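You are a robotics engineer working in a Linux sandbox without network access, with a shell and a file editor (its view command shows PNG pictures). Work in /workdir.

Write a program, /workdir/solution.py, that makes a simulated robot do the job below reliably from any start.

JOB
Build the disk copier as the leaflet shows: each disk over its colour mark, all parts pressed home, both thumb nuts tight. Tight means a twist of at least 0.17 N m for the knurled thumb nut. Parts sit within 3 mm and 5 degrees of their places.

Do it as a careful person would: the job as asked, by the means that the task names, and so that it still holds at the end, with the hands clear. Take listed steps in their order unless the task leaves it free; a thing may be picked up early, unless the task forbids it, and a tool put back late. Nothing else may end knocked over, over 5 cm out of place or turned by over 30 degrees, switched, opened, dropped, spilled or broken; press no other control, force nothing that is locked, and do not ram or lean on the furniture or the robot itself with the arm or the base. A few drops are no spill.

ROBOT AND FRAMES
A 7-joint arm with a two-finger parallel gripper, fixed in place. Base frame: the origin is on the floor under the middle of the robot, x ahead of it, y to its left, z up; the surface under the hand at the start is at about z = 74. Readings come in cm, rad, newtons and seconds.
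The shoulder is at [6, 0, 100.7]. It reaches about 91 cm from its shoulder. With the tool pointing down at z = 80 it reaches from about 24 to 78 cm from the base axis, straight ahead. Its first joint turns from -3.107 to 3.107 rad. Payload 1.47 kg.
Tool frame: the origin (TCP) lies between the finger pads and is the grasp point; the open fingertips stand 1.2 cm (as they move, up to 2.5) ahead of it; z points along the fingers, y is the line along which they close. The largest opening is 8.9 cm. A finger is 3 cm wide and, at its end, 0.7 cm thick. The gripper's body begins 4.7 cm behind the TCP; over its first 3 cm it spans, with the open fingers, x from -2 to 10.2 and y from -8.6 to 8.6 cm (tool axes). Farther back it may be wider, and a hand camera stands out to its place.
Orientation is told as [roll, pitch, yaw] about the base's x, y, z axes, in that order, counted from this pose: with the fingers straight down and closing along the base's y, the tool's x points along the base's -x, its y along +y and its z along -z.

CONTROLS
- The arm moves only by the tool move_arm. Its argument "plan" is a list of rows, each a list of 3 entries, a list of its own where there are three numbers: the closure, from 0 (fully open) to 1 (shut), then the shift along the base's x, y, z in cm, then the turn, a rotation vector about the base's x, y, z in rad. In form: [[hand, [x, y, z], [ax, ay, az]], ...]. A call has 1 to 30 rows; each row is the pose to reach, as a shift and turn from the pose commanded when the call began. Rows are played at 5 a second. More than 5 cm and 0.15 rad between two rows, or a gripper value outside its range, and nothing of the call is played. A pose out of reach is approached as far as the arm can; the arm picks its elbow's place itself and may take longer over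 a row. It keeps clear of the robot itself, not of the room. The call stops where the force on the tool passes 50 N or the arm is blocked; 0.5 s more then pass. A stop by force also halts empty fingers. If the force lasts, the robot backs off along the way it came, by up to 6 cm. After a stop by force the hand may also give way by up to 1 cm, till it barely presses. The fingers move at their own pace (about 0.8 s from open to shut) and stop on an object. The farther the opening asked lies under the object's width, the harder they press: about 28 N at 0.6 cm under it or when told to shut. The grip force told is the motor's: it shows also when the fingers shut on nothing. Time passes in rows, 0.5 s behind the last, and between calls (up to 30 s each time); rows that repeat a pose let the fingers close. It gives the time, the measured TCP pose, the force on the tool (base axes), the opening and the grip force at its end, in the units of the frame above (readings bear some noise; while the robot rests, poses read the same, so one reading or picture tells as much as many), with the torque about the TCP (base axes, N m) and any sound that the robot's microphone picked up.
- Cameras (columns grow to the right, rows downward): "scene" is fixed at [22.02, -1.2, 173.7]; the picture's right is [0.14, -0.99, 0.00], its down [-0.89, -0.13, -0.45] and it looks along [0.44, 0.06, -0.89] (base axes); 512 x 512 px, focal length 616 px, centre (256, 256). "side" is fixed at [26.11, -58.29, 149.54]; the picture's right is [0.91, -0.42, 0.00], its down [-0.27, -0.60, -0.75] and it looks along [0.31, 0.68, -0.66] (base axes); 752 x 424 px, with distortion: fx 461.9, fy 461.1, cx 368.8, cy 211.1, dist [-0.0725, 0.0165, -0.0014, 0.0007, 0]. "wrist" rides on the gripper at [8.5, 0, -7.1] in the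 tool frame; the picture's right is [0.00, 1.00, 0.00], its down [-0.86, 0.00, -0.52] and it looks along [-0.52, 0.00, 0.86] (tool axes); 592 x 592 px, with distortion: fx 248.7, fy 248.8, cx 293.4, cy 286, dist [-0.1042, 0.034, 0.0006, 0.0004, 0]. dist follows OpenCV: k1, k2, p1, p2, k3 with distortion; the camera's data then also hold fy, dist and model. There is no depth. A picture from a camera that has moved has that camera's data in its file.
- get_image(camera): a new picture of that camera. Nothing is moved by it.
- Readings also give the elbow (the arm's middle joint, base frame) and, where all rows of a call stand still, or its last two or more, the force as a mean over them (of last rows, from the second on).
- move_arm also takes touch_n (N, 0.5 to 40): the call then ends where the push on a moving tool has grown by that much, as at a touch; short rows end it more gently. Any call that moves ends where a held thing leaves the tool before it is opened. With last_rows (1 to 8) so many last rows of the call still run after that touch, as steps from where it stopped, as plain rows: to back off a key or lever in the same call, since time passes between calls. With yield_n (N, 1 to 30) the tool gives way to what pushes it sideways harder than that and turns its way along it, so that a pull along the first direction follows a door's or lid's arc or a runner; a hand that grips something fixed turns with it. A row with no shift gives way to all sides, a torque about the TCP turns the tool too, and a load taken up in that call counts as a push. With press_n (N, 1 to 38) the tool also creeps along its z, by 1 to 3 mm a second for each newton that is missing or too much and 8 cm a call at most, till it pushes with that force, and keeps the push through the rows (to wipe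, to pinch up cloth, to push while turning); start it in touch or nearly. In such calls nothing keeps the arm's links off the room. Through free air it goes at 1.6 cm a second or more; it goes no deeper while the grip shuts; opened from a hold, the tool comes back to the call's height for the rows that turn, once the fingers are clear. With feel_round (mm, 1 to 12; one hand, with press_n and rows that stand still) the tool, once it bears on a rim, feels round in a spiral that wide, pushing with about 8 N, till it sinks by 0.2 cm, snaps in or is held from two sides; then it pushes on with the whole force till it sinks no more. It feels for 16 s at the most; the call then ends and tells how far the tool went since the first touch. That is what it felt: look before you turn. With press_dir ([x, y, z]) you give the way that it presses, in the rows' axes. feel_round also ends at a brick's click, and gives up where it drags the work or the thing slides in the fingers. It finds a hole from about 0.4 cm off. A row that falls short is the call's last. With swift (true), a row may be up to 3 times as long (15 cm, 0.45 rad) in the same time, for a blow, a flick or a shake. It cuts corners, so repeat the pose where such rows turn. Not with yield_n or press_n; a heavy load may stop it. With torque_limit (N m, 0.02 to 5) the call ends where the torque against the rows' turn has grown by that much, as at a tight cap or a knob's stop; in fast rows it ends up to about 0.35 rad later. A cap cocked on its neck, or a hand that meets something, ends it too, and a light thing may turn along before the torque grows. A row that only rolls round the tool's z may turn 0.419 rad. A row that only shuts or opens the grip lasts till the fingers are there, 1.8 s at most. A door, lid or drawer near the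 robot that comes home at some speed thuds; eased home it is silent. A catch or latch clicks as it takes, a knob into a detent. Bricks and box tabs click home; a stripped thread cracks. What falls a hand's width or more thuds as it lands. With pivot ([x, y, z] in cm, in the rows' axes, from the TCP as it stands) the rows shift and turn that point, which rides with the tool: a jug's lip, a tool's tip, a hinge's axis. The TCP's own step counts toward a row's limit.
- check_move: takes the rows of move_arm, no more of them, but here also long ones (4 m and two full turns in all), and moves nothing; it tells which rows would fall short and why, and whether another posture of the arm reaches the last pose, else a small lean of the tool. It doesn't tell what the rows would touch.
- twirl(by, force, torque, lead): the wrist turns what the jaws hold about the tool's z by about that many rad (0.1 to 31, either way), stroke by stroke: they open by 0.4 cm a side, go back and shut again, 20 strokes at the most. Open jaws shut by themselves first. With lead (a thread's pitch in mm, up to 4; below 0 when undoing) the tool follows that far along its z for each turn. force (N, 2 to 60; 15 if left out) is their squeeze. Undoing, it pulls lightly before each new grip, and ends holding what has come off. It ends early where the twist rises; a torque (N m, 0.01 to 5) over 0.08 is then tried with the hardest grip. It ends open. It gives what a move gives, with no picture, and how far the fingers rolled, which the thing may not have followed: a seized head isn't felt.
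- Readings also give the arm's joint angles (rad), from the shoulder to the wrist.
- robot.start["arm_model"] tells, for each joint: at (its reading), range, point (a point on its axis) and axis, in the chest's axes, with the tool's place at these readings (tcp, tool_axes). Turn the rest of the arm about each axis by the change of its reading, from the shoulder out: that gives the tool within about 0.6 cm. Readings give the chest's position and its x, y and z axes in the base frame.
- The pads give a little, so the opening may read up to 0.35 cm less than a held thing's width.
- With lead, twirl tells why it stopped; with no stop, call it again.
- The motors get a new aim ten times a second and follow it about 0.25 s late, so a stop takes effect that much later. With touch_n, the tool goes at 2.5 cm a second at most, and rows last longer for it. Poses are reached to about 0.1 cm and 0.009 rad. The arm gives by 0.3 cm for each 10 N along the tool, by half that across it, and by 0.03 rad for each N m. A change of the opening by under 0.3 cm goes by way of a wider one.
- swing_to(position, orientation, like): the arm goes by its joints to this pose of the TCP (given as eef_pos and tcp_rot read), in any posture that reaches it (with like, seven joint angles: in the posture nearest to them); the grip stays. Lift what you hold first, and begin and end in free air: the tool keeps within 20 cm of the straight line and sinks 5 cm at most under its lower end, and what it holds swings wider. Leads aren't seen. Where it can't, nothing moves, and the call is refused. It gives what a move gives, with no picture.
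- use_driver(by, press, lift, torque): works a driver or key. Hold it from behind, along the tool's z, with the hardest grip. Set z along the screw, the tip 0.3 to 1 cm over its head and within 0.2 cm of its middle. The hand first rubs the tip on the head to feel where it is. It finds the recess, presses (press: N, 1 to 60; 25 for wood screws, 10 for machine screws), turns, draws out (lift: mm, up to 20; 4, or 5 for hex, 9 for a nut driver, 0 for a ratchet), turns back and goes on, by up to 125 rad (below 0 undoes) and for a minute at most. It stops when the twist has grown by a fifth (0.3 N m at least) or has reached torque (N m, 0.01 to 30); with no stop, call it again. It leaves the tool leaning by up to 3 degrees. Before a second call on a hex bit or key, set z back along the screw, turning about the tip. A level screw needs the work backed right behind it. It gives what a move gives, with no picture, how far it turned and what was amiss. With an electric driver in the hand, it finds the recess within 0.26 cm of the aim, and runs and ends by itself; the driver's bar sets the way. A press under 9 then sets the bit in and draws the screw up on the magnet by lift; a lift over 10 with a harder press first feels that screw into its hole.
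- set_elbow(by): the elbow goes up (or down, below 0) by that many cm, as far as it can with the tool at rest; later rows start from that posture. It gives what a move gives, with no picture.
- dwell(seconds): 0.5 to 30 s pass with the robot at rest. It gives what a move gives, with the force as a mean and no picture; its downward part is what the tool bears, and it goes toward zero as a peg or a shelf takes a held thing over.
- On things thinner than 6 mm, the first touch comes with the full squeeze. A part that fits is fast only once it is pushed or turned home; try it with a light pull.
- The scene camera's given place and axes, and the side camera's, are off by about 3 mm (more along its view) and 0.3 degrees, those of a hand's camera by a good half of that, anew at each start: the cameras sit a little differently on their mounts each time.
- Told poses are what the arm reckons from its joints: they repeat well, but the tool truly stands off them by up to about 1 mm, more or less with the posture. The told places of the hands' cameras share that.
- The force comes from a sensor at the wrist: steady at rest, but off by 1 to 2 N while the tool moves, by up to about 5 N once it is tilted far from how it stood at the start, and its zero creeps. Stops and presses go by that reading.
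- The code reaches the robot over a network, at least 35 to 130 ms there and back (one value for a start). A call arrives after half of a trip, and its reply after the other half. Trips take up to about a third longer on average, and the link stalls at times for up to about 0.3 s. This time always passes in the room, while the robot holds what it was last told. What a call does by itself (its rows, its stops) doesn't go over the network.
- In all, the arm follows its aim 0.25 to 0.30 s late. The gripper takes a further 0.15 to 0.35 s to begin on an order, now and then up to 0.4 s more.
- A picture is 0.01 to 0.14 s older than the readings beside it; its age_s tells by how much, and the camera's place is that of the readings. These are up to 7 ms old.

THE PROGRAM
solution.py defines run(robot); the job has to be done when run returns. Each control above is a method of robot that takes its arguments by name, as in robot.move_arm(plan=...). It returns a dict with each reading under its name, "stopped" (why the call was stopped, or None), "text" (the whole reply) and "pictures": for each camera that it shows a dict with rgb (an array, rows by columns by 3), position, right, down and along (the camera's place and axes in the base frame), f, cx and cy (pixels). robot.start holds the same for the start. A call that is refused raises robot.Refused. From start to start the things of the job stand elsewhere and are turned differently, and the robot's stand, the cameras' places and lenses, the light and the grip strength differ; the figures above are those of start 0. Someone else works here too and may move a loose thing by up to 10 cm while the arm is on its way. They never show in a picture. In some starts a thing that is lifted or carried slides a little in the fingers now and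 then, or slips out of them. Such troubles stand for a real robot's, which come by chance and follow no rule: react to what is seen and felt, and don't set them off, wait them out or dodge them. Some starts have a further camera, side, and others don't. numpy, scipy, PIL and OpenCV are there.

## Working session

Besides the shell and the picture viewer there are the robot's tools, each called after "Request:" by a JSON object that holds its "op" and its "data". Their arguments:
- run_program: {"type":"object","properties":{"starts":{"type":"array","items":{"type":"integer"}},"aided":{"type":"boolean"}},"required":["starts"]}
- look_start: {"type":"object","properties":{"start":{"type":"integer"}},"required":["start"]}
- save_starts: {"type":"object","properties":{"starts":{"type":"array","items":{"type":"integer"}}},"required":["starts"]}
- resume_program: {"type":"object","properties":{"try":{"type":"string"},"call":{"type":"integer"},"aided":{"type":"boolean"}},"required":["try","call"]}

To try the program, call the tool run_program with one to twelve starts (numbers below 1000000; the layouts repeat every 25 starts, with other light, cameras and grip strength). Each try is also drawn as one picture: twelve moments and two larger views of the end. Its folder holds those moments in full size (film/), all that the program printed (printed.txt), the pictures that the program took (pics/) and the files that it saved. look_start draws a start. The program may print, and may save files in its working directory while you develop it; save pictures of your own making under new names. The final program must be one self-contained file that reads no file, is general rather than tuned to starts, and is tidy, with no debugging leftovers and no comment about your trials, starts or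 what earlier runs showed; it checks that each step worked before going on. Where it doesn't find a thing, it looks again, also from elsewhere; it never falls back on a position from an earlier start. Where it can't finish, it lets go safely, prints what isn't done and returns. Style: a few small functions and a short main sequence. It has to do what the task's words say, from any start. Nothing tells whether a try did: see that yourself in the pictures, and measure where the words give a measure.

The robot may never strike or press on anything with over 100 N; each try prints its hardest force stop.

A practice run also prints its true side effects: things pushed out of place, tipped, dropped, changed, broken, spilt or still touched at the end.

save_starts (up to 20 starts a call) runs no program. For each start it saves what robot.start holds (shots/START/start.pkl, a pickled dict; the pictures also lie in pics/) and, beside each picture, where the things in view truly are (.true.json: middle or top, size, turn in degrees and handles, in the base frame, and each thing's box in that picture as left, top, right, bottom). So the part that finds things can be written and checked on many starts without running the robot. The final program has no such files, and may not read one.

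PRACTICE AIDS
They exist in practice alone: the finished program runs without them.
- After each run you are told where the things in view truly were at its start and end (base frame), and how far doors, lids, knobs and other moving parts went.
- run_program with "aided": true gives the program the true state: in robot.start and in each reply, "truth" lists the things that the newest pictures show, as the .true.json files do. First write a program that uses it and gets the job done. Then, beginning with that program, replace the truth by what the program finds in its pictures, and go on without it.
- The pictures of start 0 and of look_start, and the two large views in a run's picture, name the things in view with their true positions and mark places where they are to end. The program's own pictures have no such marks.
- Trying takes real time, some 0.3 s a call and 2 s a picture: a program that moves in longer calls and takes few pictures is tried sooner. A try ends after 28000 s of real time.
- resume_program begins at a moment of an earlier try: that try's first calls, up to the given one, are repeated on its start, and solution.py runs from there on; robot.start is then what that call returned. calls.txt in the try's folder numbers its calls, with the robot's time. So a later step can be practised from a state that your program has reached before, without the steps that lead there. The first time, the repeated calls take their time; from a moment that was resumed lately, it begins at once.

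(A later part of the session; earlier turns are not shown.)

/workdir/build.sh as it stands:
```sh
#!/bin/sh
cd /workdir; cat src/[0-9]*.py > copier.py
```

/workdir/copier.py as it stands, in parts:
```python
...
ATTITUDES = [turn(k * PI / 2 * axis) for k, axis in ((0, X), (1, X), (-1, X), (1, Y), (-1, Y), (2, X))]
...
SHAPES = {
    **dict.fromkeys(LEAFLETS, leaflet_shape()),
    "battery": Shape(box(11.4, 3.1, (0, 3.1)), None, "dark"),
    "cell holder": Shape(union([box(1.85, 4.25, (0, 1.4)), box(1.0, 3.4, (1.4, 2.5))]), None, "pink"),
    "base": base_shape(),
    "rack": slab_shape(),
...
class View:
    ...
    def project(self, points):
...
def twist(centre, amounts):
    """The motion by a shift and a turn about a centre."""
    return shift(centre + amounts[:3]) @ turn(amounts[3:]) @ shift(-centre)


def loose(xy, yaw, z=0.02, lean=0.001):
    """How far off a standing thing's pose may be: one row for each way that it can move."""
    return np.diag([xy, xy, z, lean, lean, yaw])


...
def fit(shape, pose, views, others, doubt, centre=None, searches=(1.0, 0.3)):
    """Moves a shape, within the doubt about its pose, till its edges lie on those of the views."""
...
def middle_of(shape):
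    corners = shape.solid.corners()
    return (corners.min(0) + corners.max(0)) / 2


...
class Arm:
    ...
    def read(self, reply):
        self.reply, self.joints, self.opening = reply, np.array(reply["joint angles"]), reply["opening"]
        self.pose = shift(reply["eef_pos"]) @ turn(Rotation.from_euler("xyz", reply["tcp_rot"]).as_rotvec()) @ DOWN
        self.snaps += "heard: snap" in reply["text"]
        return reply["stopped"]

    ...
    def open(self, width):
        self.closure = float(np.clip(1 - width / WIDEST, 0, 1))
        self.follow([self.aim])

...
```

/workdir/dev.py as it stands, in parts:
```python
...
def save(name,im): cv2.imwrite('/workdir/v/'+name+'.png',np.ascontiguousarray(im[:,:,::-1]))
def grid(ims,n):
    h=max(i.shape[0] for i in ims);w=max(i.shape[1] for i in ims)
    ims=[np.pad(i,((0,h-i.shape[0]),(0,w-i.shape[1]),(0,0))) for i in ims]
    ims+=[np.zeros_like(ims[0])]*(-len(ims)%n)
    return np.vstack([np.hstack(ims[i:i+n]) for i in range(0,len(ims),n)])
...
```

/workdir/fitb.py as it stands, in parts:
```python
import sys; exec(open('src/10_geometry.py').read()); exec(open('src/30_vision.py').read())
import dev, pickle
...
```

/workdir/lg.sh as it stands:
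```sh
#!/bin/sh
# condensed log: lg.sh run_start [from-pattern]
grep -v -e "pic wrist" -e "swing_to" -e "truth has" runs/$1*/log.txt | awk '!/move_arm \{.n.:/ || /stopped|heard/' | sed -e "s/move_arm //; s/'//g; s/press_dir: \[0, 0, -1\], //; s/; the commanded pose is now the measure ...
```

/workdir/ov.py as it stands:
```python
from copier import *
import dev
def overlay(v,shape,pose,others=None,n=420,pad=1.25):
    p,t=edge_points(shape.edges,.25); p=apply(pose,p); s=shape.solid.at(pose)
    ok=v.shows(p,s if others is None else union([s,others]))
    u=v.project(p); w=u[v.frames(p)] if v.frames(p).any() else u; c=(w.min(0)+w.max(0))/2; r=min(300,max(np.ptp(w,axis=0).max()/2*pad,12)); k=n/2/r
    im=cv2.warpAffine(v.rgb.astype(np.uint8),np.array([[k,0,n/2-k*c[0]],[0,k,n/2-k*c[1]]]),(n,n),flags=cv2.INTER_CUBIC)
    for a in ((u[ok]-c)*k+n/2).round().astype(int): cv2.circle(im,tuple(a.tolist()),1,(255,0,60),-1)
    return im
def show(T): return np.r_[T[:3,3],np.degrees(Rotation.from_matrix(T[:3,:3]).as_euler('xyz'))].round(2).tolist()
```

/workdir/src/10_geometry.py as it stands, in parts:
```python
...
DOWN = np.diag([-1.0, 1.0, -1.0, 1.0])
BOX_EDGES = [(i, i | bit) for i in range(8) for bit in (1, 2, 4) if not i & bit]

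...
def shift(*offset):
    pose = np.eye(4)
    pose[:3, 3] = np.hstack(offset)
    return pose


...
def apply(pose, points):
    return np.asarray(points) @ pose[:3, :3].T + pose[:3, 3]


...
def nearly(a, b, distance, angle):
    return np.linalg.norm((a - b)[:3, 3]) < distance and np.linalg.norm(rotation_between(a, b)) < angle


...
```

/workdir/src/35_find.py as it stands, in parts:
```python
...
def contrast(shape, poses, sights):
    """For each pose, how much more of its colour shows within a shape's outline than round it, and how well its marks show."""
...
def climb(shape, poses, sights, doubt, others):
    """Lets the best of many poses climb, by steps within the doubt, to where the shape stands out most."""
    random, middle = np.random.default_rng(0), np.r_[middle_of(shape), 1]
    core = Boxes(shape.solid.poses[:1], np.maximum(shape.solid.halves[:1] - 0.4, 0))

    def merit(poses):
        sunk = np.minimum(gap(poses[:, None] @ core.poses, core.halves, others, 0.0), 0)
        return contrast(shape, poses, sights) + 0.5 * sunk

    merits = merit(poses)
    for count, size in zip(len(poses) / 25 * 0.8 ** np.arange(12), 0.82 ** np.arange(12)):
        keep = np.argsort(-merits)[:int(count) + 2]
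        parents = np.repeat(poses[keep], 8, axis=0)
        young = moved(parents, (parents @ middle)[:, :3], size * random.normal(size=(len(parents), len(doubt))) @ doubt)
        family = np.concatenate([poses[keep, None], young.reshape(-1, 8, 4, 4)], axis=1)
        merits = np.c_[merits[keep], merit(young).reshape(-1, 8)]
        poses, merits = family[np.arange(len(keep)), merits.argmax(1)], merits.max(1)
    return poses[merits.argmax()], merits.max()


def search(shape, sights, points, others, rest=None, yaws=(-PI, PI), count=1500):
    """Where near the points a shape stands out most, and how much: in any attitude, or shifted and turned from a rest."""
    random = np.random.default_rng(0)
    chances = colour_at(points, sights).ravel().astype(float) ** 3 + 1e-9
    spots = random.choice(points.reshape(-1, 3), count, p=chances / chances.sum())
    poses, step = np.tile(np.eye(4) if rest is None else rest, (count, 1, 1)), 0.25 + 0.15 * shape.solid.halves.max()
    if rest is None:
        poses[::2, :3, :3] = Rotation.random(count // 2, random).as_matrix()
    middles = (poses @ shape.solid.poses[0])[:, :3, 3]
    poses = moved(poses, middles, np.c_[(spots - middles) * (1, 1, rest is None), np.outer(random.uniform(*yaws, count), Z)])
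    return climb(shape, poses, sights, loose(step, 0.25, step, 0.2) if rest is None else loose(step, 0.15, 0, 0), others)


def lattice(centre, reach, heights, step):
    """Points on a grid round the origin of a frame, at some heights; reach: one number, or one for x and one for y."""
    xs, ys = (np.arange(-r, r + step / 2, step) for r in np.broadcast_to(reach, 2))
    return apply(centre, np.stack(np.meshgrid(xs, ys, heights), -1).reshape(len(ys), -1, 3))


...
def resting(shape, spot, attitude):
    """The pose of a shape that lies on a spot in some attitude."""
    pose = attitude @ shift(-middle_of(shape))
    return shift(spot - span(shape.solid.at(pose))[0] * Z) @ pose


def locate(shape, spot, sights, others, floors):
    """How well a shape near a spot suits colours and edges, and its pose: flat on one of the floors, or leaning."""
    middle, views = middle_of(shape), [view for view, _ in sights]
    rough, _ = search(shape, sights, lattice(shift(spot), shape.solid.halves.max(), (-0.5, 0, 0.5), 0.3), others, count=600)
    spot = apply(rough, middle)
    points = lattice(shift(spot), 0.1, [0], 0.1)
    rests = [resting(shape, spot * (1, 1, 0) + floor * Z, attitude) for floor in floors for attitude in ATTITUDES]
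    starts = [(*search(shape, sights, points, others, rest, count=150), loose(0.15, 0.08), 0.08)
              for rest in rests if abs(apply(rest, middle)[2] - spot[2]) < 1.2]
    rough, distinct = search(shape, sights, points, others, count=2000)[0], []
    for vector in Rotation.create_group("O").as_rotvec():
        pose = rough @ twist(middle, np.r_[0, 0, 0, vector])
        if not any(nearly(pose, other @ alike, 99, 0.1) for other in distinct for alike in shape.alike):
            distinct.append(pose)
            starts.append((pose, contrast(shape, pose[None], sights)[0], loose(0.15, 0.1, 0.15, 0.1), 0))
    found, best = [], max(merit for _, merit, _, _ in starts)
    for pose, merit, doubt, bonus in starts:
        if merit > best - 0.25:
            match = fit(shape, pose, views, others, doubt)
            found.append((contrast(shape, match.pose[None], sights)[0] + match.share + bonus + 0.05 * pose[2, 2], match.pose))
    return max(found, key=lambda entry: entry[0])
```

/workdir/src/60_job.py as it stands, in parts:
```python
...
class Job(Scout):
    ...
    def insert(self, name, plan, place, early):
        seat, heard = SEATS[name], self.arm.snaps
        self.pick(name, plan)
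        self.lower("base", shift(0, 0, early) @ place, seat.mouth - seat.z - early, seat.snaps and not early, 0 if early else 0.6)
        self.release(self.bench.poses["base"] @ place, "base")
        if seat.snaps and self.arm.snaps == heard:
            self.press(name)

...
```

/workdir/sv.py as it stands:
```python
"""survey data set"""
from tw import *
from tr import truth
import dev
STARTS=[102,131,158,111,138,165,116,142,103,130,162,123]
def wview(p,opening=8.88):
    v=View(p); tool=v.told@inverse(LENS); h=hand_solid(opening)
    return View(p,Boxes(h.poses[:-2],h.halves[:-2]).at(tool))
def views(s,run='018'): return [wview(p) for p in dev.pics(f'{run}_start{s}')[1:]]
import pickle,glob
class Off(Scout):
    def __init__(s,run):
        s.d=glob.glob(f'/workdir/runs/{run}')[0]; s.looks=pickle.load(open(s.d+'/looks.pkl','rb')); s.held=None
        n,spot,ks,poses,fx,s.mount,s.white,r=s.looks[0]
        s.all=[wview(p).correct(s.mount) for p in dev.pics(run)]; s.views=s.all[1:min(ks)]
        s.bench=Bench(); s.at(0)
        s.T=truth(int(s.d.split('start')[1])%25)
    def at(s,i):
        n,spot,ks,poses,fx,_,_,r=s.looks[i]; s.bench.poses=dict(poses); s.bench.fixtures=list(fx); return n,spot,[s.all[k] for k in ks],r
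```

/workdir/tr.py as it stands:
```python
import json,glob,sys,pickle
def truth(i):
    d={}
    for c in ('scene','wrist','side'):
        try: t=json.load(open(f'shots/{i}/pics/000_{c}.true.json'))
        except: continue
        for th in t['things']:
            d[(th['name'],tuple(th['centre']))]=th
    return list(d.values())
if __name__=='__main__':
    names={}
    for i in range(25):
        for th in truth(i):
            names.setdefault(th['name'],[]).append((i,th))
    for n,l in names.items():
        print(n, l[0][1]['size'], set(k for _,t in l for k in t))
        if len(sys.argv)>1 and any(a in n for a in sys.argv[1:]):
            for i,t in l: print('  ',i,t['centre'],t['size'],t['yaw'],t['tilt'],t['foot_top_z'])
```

View /workdir/v/a.png

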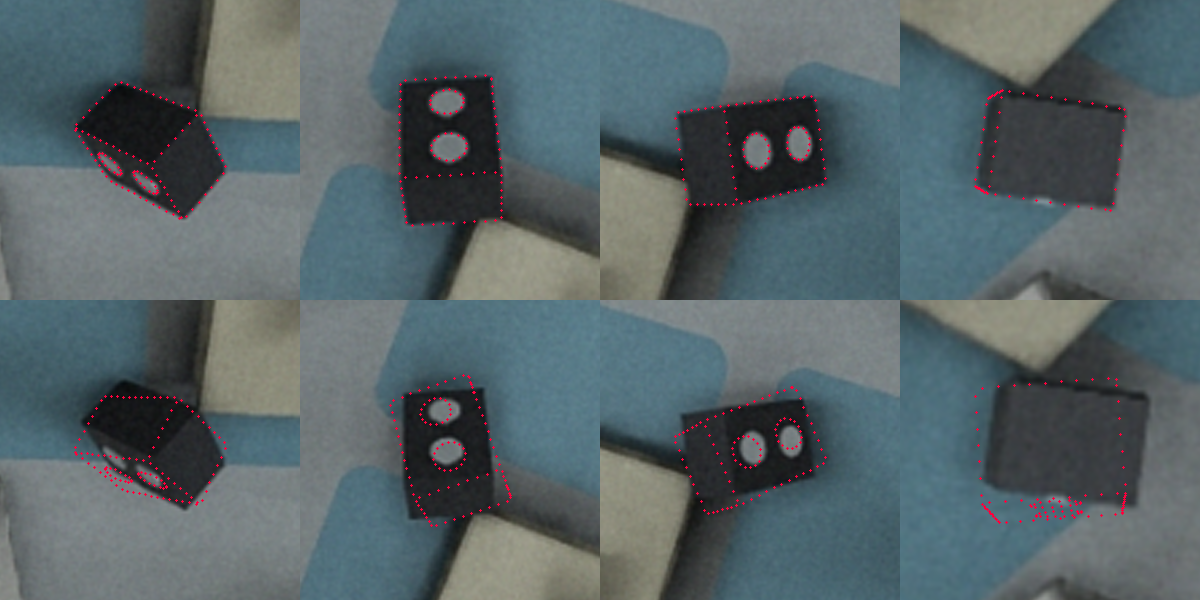

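```bash
cd /workdir && python - <<'E'
import re
p='src/35_find.py'; s=open(p).read()
a=s.index('def locate(')
s=s[:a]+'''def locate(shape, spot, sights, others, floors):
    """How well a shape near a spot suits colours and edges, and its pose: flat on one of the floors, or leaning."""
    middle, views, leaning, roughs = middle_of(shape), [view for view, _ in sights], loose(0.2, 0.13, 0.2, 0.13), []
    for reach in shape.solid.halves.max() * np.array([1, 1, 0.5, 0.3, 0.3, 0.1, 0.1]):
        roughs.append(search(shape, sights, lattice(shift(spot), reach, np.linspace(-0.3, 0.3, 3) * reach, reach / 4), others))
        roughs.sort(key=lambda rough: -rough[1])
        spot = apply(roughs[0][0], middle)
    rests = [resting(shape, spot * (1, 1, 0) + floor * Z, attitude) for floor in floors for attitude in ATTITUDES]
    starts = [(*search(shape, sights, spot[None, None], others, rest, count=150), loose(0.15, 0.08), 0.08)
              for rest in rests if abs(apply(rest, middle)[2] - spot[2]) < 1.2]
    poses = [pose for pose, _ in roughs[:3]]
    for vector in Rotation.create_group("O").as_rotvec():
        pose = poses[0] @ twist(middle, np.r_[0, 0, 0, vector])
        if not any(nearly(pose, other @ alike, 99, 0.1) for other in poses for alike in shape.alike):
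            poses.append(pose)
    starts += [(pose, merit, leaning, 0) for pose, merit in zip(poses, contrast(shape, np.array(poses), sights))]
    found, best = [], max(merit for _, merit, _, _ in starts)
    for pose, merit, doubt, bonus in starts:
        if merit > best - 0.25:
            match = fit(shape, pose, views, others, doubt)
            found.append((contrast(shape, match.pose[None], sights)[0] + match.share + bonus + 0.05 * pose[2, 2], match.pose))
    return max(found, key=lambda entry: entry[0])


'''
s=s.replace("    random, middle = np.random.default_rng(0), np.r_[middle_of(shape), 1]\n","    middle = np.r_[middle_of(shape), 1]\n")
s=s.replace("size * random.normal(size=(len(parents)","size * RANDOM.normal(size=(len(parents)")
s=s.replace('''or shifted and turned from a rest."""
    random = np.random.default_rng(0)
''','''or shifted and turned from a rest."""
''')
s=s.replace("spots = random.choice(points","spots = RANDOM.choice(points").replace("Rotation.random(count // 2, random)","Rotation.random(count // 2, RANDOM)").replace("np.outer(random.uniform(*yaws","np.outer(RANDOM.uniform(*yaws")
open(p,'w').write(s)
p='src/10_geometry.py'; s=open(p).read()
s=s.replace("BOX_EDGES = ","RANDOM = np.random.default_rng(0)\nBOX_EDGES = ")
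open(p,'w').write(s)
E
./build.sh; (python t27.py 019 211 215 206 > /tmp/a.txt &  python t27.py 019 217 202 200 > /tmp/b.txt; wait); cat /tmp/a.txt /tmp/b.txt
```

```text
== 211
{'battery': [54.44, -8.45, 0.0, 0.0, 0.0, -0.24], 'cell holder': [37.08, -7.88, 0.0, 0.0, 0.0, -1.96]} 7.9
   fan [ 43.4 -11.2  76.7] close looks 0.2 2.2
      fan 1.61 [43.42, -10.97, 74.0, -0.0, 0.01, 24.08] T [0.08, 0.07, -0.0] yaw -0.1 tilt 0
      power module 0.96 [45.14, -12.27, 75.5, 90.0, 0.0, -66.11] T [31.38, -21.57, 0.1] yaw -88.9 tilt 44
   power module [ 75.7 -34.4  75.3] close looks 0.1 4.2
      power module 1.97 [75.37, -33.66, 75.02, -44.11, 0.29, -155.41] T [0.07, 0.03, -0.07] yaw 0.4 tilt 44
   heat sink [ 60.1 -32.2  76.6] close looks 0.1 2.0
      heat sink 1.57 [60.06, -32.1, 75.81, 0.0, -0.0, -61.6] T [0.04, 0.0, -0.01] yaw 0.6 tilt 0
      left nut 0.96 [61.07, -31.59, 76.91, -90.0, -0.0, 106.56]
   left nut [ 48.2 -24.4  76.4] close looks 0.1 7.4
      left nut 2.27 [48.19, -24.27, 75.81, -0.0, -0.0, -24.58]
   right nut [ 61.6 -15.7  74.6] close looks 0.1 8.7
      right nut 2.29 [61.67, -15.7, 74.01, 0.0, 0.0, 168.56]
== 215
{'battery': [55.35, -8.62, 0.0, 0.0, 0.0, -179.53], 'cell holder': [37.76, -8.6, 0.0, 0.0, 0.0, 179.53]} 7.0
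   fan [-31.5 -58.7  77. ] close looks 0.1 1.9
      fan 1.59 [-31.6, -58.62, 74.01, -0.0, -0.0, -92.01] T [0.0, 0.02, -0.01] yaw 0.0 tilt 0
      power module 0.92 [-29.68, -57.93, 75.5, 90.0, -0.0, -6.54] T [19.59, 8.82, -0.0] yaw -50.5 tilt 90
   power module [-10.3 -50.   76.7] close looks 1.1 5.5
      power module 2.01 [-10.96, -50.47, 75.5, -90.0, 0.0, -56.87] T [0.01, -0.02, -0.0] yaw -0.1 tilt 90
   heat sink [ 14.3 -61.   77.1] close looks 0.1 2.2
      heat sink 1.6 [14.23, -60.96, 75.83, 0.0, 0.0, 136.56] T [0.07, 0.06, -0.03] yaw -0.6 tilt 0
      left nut 1.11 [14.39, -60.93, 76.91, 90.0, -0.0, -60.05]
   left nut [  0.7 -63.5  76.5] close looks 0.2 7.0
      left nut 2.24 [0.75, -63.75, 75.81, 0.0, 0.0, -28.78]
   right nut [ -4.8 -66.7  75.3] close looks 0.0 9.0
      right nut 2.04 [-4.9, -66.27, 74.93, 43.81, 6.08, -5.74]
== 206
{'battery': [55.22, -8.77, 0.0, 0.0, 0.0, 2.2], 'cell holder': [37.45, -21.59, 0.0, 0.0, 0.0, -7.07]} 9.5
   fan [ -2.5 -39.   76.7] close looks 0.2 2.0
      fan 1.58 [-2.41, -38.91, 73.99, 0.0, 0.0, 125.94] T [0.01, 0.01, 0.01] yaw 0.1 tilt 0
      power module 0.89 [-3.47, -40.68, 75.5, -90.0, -0.0, 33.62] T [1.07, -18.87, -0.0] yaw -31.6 tilt 90
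   power module [ -2.8 -58.8  75.8] close looks 0.2 4.2
      power module 1.79 [-2.76, -59.66, 75.5, -90.0, -0.0, 3.49] T [-0.08, -0.03, 0.0] yaw -1.5 tilt 90
   heat sink [  3.5 -58.6  75.5] close looks 0.2 1.9
      heat sink 1.42 [3.48, -59.54, 75.2, 174.93, -90.0, 90.05] T [-0.07, -0.06, 0.0] yaw -5.1 tilt 90
      left nut 1.19 [3.46, -58.83, 75.3, 7.79, 10.08, 56.8]
   left nut [-17.7 -54.3  76.4] close looks 0.1 7.1
      left nut 2.3 [-17.66, -54.38, 75.79, -0.0, -0.0, -175.58]
   right nut [-27.4 -41.4  74.6] close looks 0.1 8.8
      right nut 2.3 [-27.53, -41.37, 73.99, 0.0, -0.0, 84.29]
== 217
{'battery': [54.97, -1.03, 0.0, 0.0, 0.0, 3.3], 'cell holder': [37.42, -2.23, 0.0, 0.0, 0.0, -179.09]} 8.9
   fan [19.5  2.9 77.9] close looks 39.6 3.1
      fan 0.76 [13.89, -1.67, 74.74, -144.81, 90.0, -143.95] T [47.11, -20.18, 2.66] yaw 49.9 tilt 0
      power module 0.7 [19.9, 1.09, 75.5, -90.0, -0.0, 83.68] T [56.2, -38.29, -0.6] yaw 66.3 tilt 0
   fan [ 64.  -23.6  77.7] close looks 10.5 2.1
      fan 1.24 [64.02, -21.76, 75.78, 0.0, -0.03, 85.98] T [-0.02, -0.04, -1.38] yaw 0.0 tilt 0
      power module 1.05 [63.72, -20.69, 77.3, -90.0, 0.0, 175.06] T [11.56, -15.51, -2.4] yaw -25.1 tilt 0
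   power module [ 75.3 -37.1  74.9] close looks 0.1 4.2
      power module 2.03 [75.23, -37.04, 74.0, 0.0, -0.0, -29.66] T [-0.03, -0.06, 0.0] yaw -0.3 tilt 0
   heat sink [ 66.3 -37.2  74.9] close looks 0.2 2.0
      heat sink 0.2 [65.77, -38.9, 74.0, 0.0, -0.0, 5.54] T [0.43, 1.7, 0.0] yaw -71.5 tilt 0
      left nut 0.17 [66.92, -38.7, 75.11, 49.38, -90.0, 148.14]
   heat sink [62.2 -4.2 74.9] close looks 0.1 2.0
      heat sink 1.12 [62.19, -4.16, 76.0, 180.0, 0.0, -143.66] T [4.0, -33.04, -0.0] yaw 77.7 tilt 0
      left nut 2.31 [62.21, -4.13, 73.99, 0.0, 0.0, 93.16]
   heat sink [ 41.8 -29.8  75.2] close looks 0.3 2.7
      heat sink 1.04 [43.1, -29.96, 75.19, -90.0, 0.0, 80.88] T [24.09, -7.4, -0.19] yaw 33.1 tilt 0
      right nut 1.82 [41.16, -29.67, 75.1, 90.0, 0.0, 79.39]
   heat sink [ 65.1 -34.8  76.9] close looks 1.0 2.0
      heat sink 0.21 [66.63, -31.95, 76.44, 48.4, -18.81, 101.13] T [-1.2, -5.18, -2.06] yaw 12.9 tilt 0
== 202
{'battery': [54.77, -9.29, 0.0, 0.0, 0.0, -179.88], 'cell holder': [37.15, -12.42, 0.0, 0.0, 0.0, 6.8]} 6.0
   fan [ 42.1 -22.1  76.7] close looks 0.2 1.9
      fan 1.48 [42.16, -22.04, 74.0, 0.0, 0.0, 76.72] T [0.04, 0.04, 0.0] yaw 0.3 tilt 0
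      power module 0.94 [44.15, -21.47, 78.53, -101.33, -0.33, 169.32] T [20.51, 15.64, -1.65] yaw 1.7 tilt 0
   power module [64.3 -6.8 76.7] close looks 26.9 3.9
      power module 1.45 [64.42, -6.76, 75.79, 0.0, -0.0, -9.38] T [0.08, 0.06, 0.01] yaw 0.4 tilt 0
   heat sink [ 56.9 -46.8  75.2] close looks 6.7 2.7
      heat sink 1.67 [55.92, -46.84, 75.21, 2.33, -90.0, 179.26] T [0.08, 0.12, -0.01] yaw -6.3 tilt 90
      left nut 1.29 [56.93, -46.74, 75.2, -180.0, -0.0, -111.37]
   left nut [ 58.6 -24.1  74.6] close looks 16.7 7.3
      left nut 2.14 [58.75, -24.05, 73.99, -0.0, 0.0, -21.06]
   right nut [ 74.6 -16.   74.6] close looks 33.0 9.2
      right nut 2.0 [74.64, -15.84, 73.99, -0.0, -0.0, -162.23]
== 200
{'battery': [53.95, -13.27, 0.0, 0.0, 0.0, 172.42], 'cell holder': [36.72, -10.76, 0.0, 0.0, 0.0, -9.78]} 9.1
   fan [51.7  6.4 76.9] close looks 0.1 2.8
      fan 1.54 [51.73, 6.6, 73.99, 0.0, -0.0, -11.9] T [-0.03, -0.1, 0.01] yaw 0.9 tilt 0
      power module 0.94 [53.29, 8.19, 78.57, 109.37, -1.03, -102.79] T [21.54, -37.27, -3.37] yaw -4.2 tilt 0
   power module [ 73.9 -28.9  74.8] close looks 0.2 4.6
      power module 2.08 [74.06, -28.84, 73.99, 0.0, 0.0, -107.06] T [-0.06, -0.06, 0.01] yaw 0.1 tilt 0
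   heat sink [79.3  6.5 75.3] close looks 0.1 2.1
      heat sink 1.54 [78.38, 6.0, 75.18, 133.57, -89.99, 78.43] T [-0.03, -0.03, 0.02] yaw 43.6 tilt 90
      left nut 1.33 [79.2, 6.09, 75.87, 123.2, 31.78, -133.9]
   left nut [47.3  4.3 74.6] close looks 0.2 10.8
      left nut 2.32 [47.32, 4.24, 73.99, -0.0, -0.0, -165.48]
   right nut [ 57.4 -25.4  76.3] close looks 0.1 8.4
      right nut 2.29 [57.53, -25.43, 75.79, -0.0, 0.0, -22.43]
```

```bash
cd /workdir && cat runs/*/log.txt | grep -o "stopped[^;]*" | sed 's/[0-9.]\+/N/g' | cut -c1-160 | sort | uniq -c | sort -rn | head -20; grep -h -i -e "left the" -e "leaves" -e "slip" -e "thud" runs/*/log.txt | head -5 | cut -c1-600; ls runs | tail -30; ./lg.sh 017_ | tail -30
```

```text
    133 stopped in row N: touch the 
     61 stopped in row N: the force on the tool changed by as much as was asked
     39 stopped in row N: touch the
      7 stopped in row N: it sank and bears again, or is held from two sides
      5 stopped [-N  N -N]
      4 stopped: the twist at the wrist rose to the torque asked for
      3 stopped [-N  N -N] [N, -N, -N] [N, -N, N]
      3 stopped [-N  N -N] [-N, -N, -N] [N, -N, N]
      3 stopped [ N -N -N] [N, -N, -N] [-N, N, N]
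      2 stopped: stopped in row N: the force on the tool passed its limit at N N (the readings are from after the stop)
      2 stopped in row N: the torque grew by the amount asked
      2 stopped in row N: the held thing left the tool
      2 stopped in row N: the force on the tool passed its limit at N N (the readings are from after the stop)
      2 stopped [-N -N -N] [-N, -N, -N] [N, -N, N]
      2 stopped [-N -N   -N] [-N, -N, N] [N, -N, N]
      2 stopped [-N  N -N] [-N, N, -N] [-N, -N, N]
      2 stopped [-N   N -N]
      2 stopped [ N -N -N] [N, -N, -N] [N, N, N]
      2 stopped [ N -N -N] [N, -N, -N] [N, N, -N]
      1 stopped: {stopped}")
  #94 move_arm {'n': 6, 'd': [0.0, 0.0, 2.5]} t 170.9 [69.6, -29.17, 82.16] F [-0.5, 0.2, -0.2] M [-0.02, -0.07, -0.01] o 0.0 22.6 stopped in row 6: the held thing left the tool; the commanded pose is now the measured one
copier.Trouble: the arm was stopped: stopped in row 6: the held thing left the tool; the commanded pose is now the measured one
  #120 move_arm {'n': 3, 'd': [0.1, -2.0, 0.0]} t 455.5 [61.41, -23.54, 87.14] F [-0.6, 0.3, -0.7] M [-0.04, -0.08, -0.01] o 3.36 9.0 stops so far: 1, the hardest at 50 N stopped in row 3: the held thing left the tool; the commanded pose is now the measured one
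010_start0
010_start4
010_start7
011_start4
012_start4
013_start4
014_start32
014_start57
014_start7
015_start7
016_start7
017_start7
018_start102
018_start103
018_start111
018_start116
018_start123
018_start130
018_start131
018_start138
018_start142
018_start158
018_start162
018_start165
019_start200
019_start202
019_start206
019_start211
019_start215
019_start217
[56.83,6.08,92.06,179.2,-0.57,-75.21]
[56.82,6.08,92.06,179.31,-0.52,-75.66]
[56.82,6.09,92.06,179.31,-0.52,-76.52]
[56.82,6.11,92.06,179.2,-0.92,-77.21]
[56.82,6.11,92.06,179.2,-0.92,-77.9]
[56.82,6.11,92.06,179.2,-0.92,-78.59]
  #10 {torque_limit: 0.2,n: 17,d: [0.0,0.0,0.0]} [56.82,6.1,92.06] F [0.0,0.8,-0.2] M [-0.13,-0.08,-0.1] o 2.24 28.0 row 3: the torque grew by the amount asked
row 3: the torque grew by the amount asked [56.82,6.1,92.06,179.31,-0.8,-79.5]
[56.82,6.13,92.06,179.43,-0.8,-84.49]
[56.83,6.1,92.06,179.48,-0.8,-90.33]
  #16 twirl {by: 3,lead: 0.8,torque: 0.22} [56.83,6.12,92.04] F [-0.2,0.2,-0.4] M [-0.03,-0.05,0.0] o 3.52 0.1 fingers rolled: 0.017 strokes: 2 stopped: the twist at the wrist rose to the torque asked for
[56.83,6.12,92.04,179.6,-0.92,-93.2]
  #17 twirl {by: 3,lead: 0.8,torque: 0.3} [56.82,6.25,92.03] F [0.0,0.4,-0.2] M [-0.05,-0.01,0.0] o 3.55 0.0 fingers rolled: 0.768 strokes: 2 stopped: the twist at the wrist rose to the torque asked for
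[56.82,6.25,92.03,179.71,-0.52,-84.72]
  #18 twirl {by: 3,lead: 0.8,torque: 0.45} [56.76,6.01,92.03] F [-0.1,0.3,-0.3] M [-0.03,-0.03,0.01] o 3.46 0.1 fingers rolled: 2.391 strokes: 3 stopped: the twist at the wrist rose to the torque asked for
[56.76,6.01,92.03,179.37,-0.06,-43.18]
  #19 twirl {by: 3,lead: 0.8,torque: 0.8} [56.82,6.03,91.97] F [0.1,0.5,-0.2] M [-0.05,0.0,0.0] o 3.46 0.1 fingers rolled: 3.002 strokes: 3
[56.82,6.03,91.97,179.94,-0.69,-94.86]
```

```bash
cd /workdir && ./lg.sh 016_ | tail -42 | cut -c1-260; ./lg.sh 017_ | head -24 | cut -c1-260
```

```text
  #1 twirl {by: 6.28,lead: 1.0,torque: 0.22,force: 15} [56.84,6.0,92.5] F [0.0,0.4,-0.2] M [-0.04,0.0,0.01] o 3.46 0.1 fingers rolled: 6.283 strokes: 3
time_s: 677.9 | eef_pos: [56.84,6.0,92.5] | tcp_rot: [0.004,0.002,2.096] | contact_force: [0.0,0.4,-0.2] | mean force: [-0.22,0.57,-0.24] | ft_torque: [-0.04,0.0,0.01] | opening: 3.46 | grasp_force: 0.1 | joint angles: [0.227,0.182,-0.115,1.943,0.021,1.021,1.1
  #3 twirl {by: 6.28,lead: 1.0,torque: 0.22,force: 15} [56.82,6.0,92.43] F [0.0,0.7,-0.3] M [-0.09,-0.02,0.0] o 3.46 0.0 fingers rolled: 6.283 strokes: 4
 None [56.82,6.0,92.43,179.48,-0.23,-60.14]
  #5 twirl {by: 6.28,lead: 1.0,torque: 0.22,force: 15} [56.75,6.0,92.38] F [0.1,0.6,-0.3] M [-0.07,0.0,0.0] o 3.46 0.1 fingers rolled: 6.283 strokes: 4
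 None [56.75,6.0,92.38,179.31,-0.17,-60.48]
  #7 twirl {by: 6.28,lead: 1.0,torque: 0.22,force: 15} [56.83,6.05,92.28] F [0.3,0.7,-0.4] M [-0.09,0.03,0.0] o 3.46 0.1 fingers rolled: 6.283 strokes: 4
 None [56.83,6.05,92.28,179.08,-0.29,-60.42]
  #9 twirl {by: 6.28,lead: 1.0,torque: 0.22,force: 15} [56.82,6.08,92.15] F [0.2,0.7,-0.2] M [-0.08,0.01,0.0] o 3.46 0.2 fingers rolled: 6.283 strokes: 4
 None [56.82,6.08,92.15,179.03,-0.4,-60.31]
  #11 twirl {by: 6.28,lead: 1.0,torque: 0.22,force: 15} [56.84,6.08,92.05] F [-0.2,0.8,-0.4] M [-0.12,-0.05,0.01] o 3.46 0.1 fingers rolled: 6.283 strokes: 4
 None [56.84,6.08,92.05,178.68,-0.4,-60.31]
  #13 twirl {by: 6.28,lead: 1.0,torque: 0.22,force: 15} [56.84,6.07,92.05] F [0.1,0.6,-0.5] M [-0.08,0.0,-0.01] o 3.46 0.0 fingers rolled: 0.017 strokes: 2 stopped: the twist at the wrist rose to the torque asked for
 the twist at the wrist rose to the torque asked for [56.84,6.07,92.05,179.08,-0.57,-74.8]
[56.83,6.08,92.06,179.2,-0.57,-75.21]
[56.82,6.08,92.06,179.31,-0.52,-75.66]
[56.82,6.09,92.06,179.31,-0.52,-76.52]
[56.82,6.11,92.06,179.2,-0.92,-77.21]
[56.82,6.11,92.06,179.2,-0.92,-77.9]
[56.82,6.11,92.06,179.2,-0.92,-78.59]
  #10 {torque_limit: 0.2,n: 17,d: [0.0,0.0,0.0]} [56.82,6.1,92.06] F [0.0,0.8,-0.2] M [-0.13,-0.08,-0.1] o 2.24 28.0 row 3: the torque grew by the amount asked
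row 3: the torque grew by the amount asked [56.82,6.1,92.06,179.31,-0.8,-79.5]
[56.82,6.13,92.06,179.43,-0.8,-84.49]
[56.83,6.1,92.06,179.48,-0.8,-90.33]
  #16 twirl {by: 3,lead: 0.8,torque: 0.22} [56.83,6.12,92.04] F [-0.2,0.2,-0.4] M [-0.03,-0.05,0.0] o 3.52 0.1 fingers rolled: 0.017 strokes: 2 stopped: the twist at the wrist rose to the torque asked for
[56.83,6.12,92.04,179.6,-0.92,-93.2]
  #17 twirl {by: 3,lead: 0.8,torque: 0.3} [56.82,6.25,92.03] F [0.0,0.4,-0.2] M [-0.05,-0.01,0.0] o 3.55 0.0 fingers rolled: 0.768 strokes: 2 stopped: the twist at the wrist rose to the torque asked for
[56.82,6.25,92.03,179.71,-0.52,-84.72]
  #18 twirl {by: 3,lead: 0.8,torque: 0.45} [56.76,6.01,92.03] F [-0.1,0.3,-0.3] M [-0.03,-0.03,0.01] o 3.46 0.1 fingers rolled: 2.391 strokes: 3 stopped: the twist at the wrist rose to the torque asked for
[56.76,6.01,92.03,179.37,-0.06,-43.18]
  #19 twirl {by: 3,lead: 0.8,torque: 0.8} [56.82,6.03,91.97] F [0.1,0.5,-0.2] M [-0.05,0.0,0.0] o 3.46 0.1 fingers rolled: 3.002 strokes: 3
[56.82,6.03,91.97,179.94,-0.69,-94.86]
```

```bash
cd /workdir
grep -h -E "^pressed|^lowered" runs/014_start7/log.txt | head -24; grep -h "^pressed" runs/014*/log.txt; grep -c . runs/014*/log.txt; python - <<'E'
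import sys; sys.path.insert(0,'/workdir')
from sv import *
from ov import *
o=Off('019_start217')
for i,l in enumerate(o.looks):
    if np.linalg.norm(l[1][:2]-[41.8,-29.8])<2 and 'nut' in l[0]: n,spot,vs,r=o.at(i)
print(n,r[0],show(r[1]))
sh=SHAPES[n]._replace(edges=SHAPES[n].edges[:1]*0+[[[0,0,.6],[0,0,.61]]])
dev.save('a',dev.grid([overlay(v,sh,r[1],n=300,pad=2)for v in vs],4))
import cv2
out=[]
for v in vs:
    u=v.project(apply(r[1],[0,0,.6])); k=5; out.append(cv2.warpAffine(v.rgb.astype(np.uint8),np.array([[k,0,150-k*u[0]],[0,k,150-k*u[1]]]),(300,300),flags=cv2.INTER_CUBIC))
dev.save('a',dev.grid(out,4))
E
```

```text
lowered [0.01, -0.02, -0.0, 0.1, 0.02, 0.05]
lowered [0.02, 0.04, -0.0, -0.02, -0.3, 0.1]
lowered [-0.14, -0.02, 0.01, -0.02, 0.01, 0.01]
lowered [-0.14, -0.03, -0.01, -0.13, 0.14, 0.03]
lowered [0.02, -0.01, -0.01, -0.1, 0.09, 0.11]
lowered [0.12, 0.03, 0.0, -0.01, 0.03, 0.02]
lowered [-0.15, 0.01, 0.06, -0.11, -0.08, -0.18]
lowered [-0.12, -0.04, 0.85, -0.13, 0.38, 0.04]
lowered [-0.18, -0.05, 0.19, -0.11, -0.19, 0.18]
lowered [0.09, -0.02, 0.45, 0.05, -0.09, -0.13]
lowered [0.0, -0.02, 0.0, -0.12, -0.02, 0.08]
pressed 0.42
lowered [0.06, -0.02, 0.41, -0.01, -0.14, 0.05]
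lowered [-0.02, 0.02, 0.42, 0.1, 0.05, -0.07]
lowered [0.07, -0.01, 0.45, 0.1, -0.08, -0.09]
lowered [0.02, 0.02, 0.44, 0.1, 0.03, -0.07]
pressed 0.44
pressed 0.46
pressed 0.42
runs/014_start32/log.txt:555
runs/014_start57/log.txt:537
runs/014_start7/log.txt:566
right nut 1.5756900311752235 [42.34, -29.89, 75.1, 90.0, 0.0, -101.3]
```

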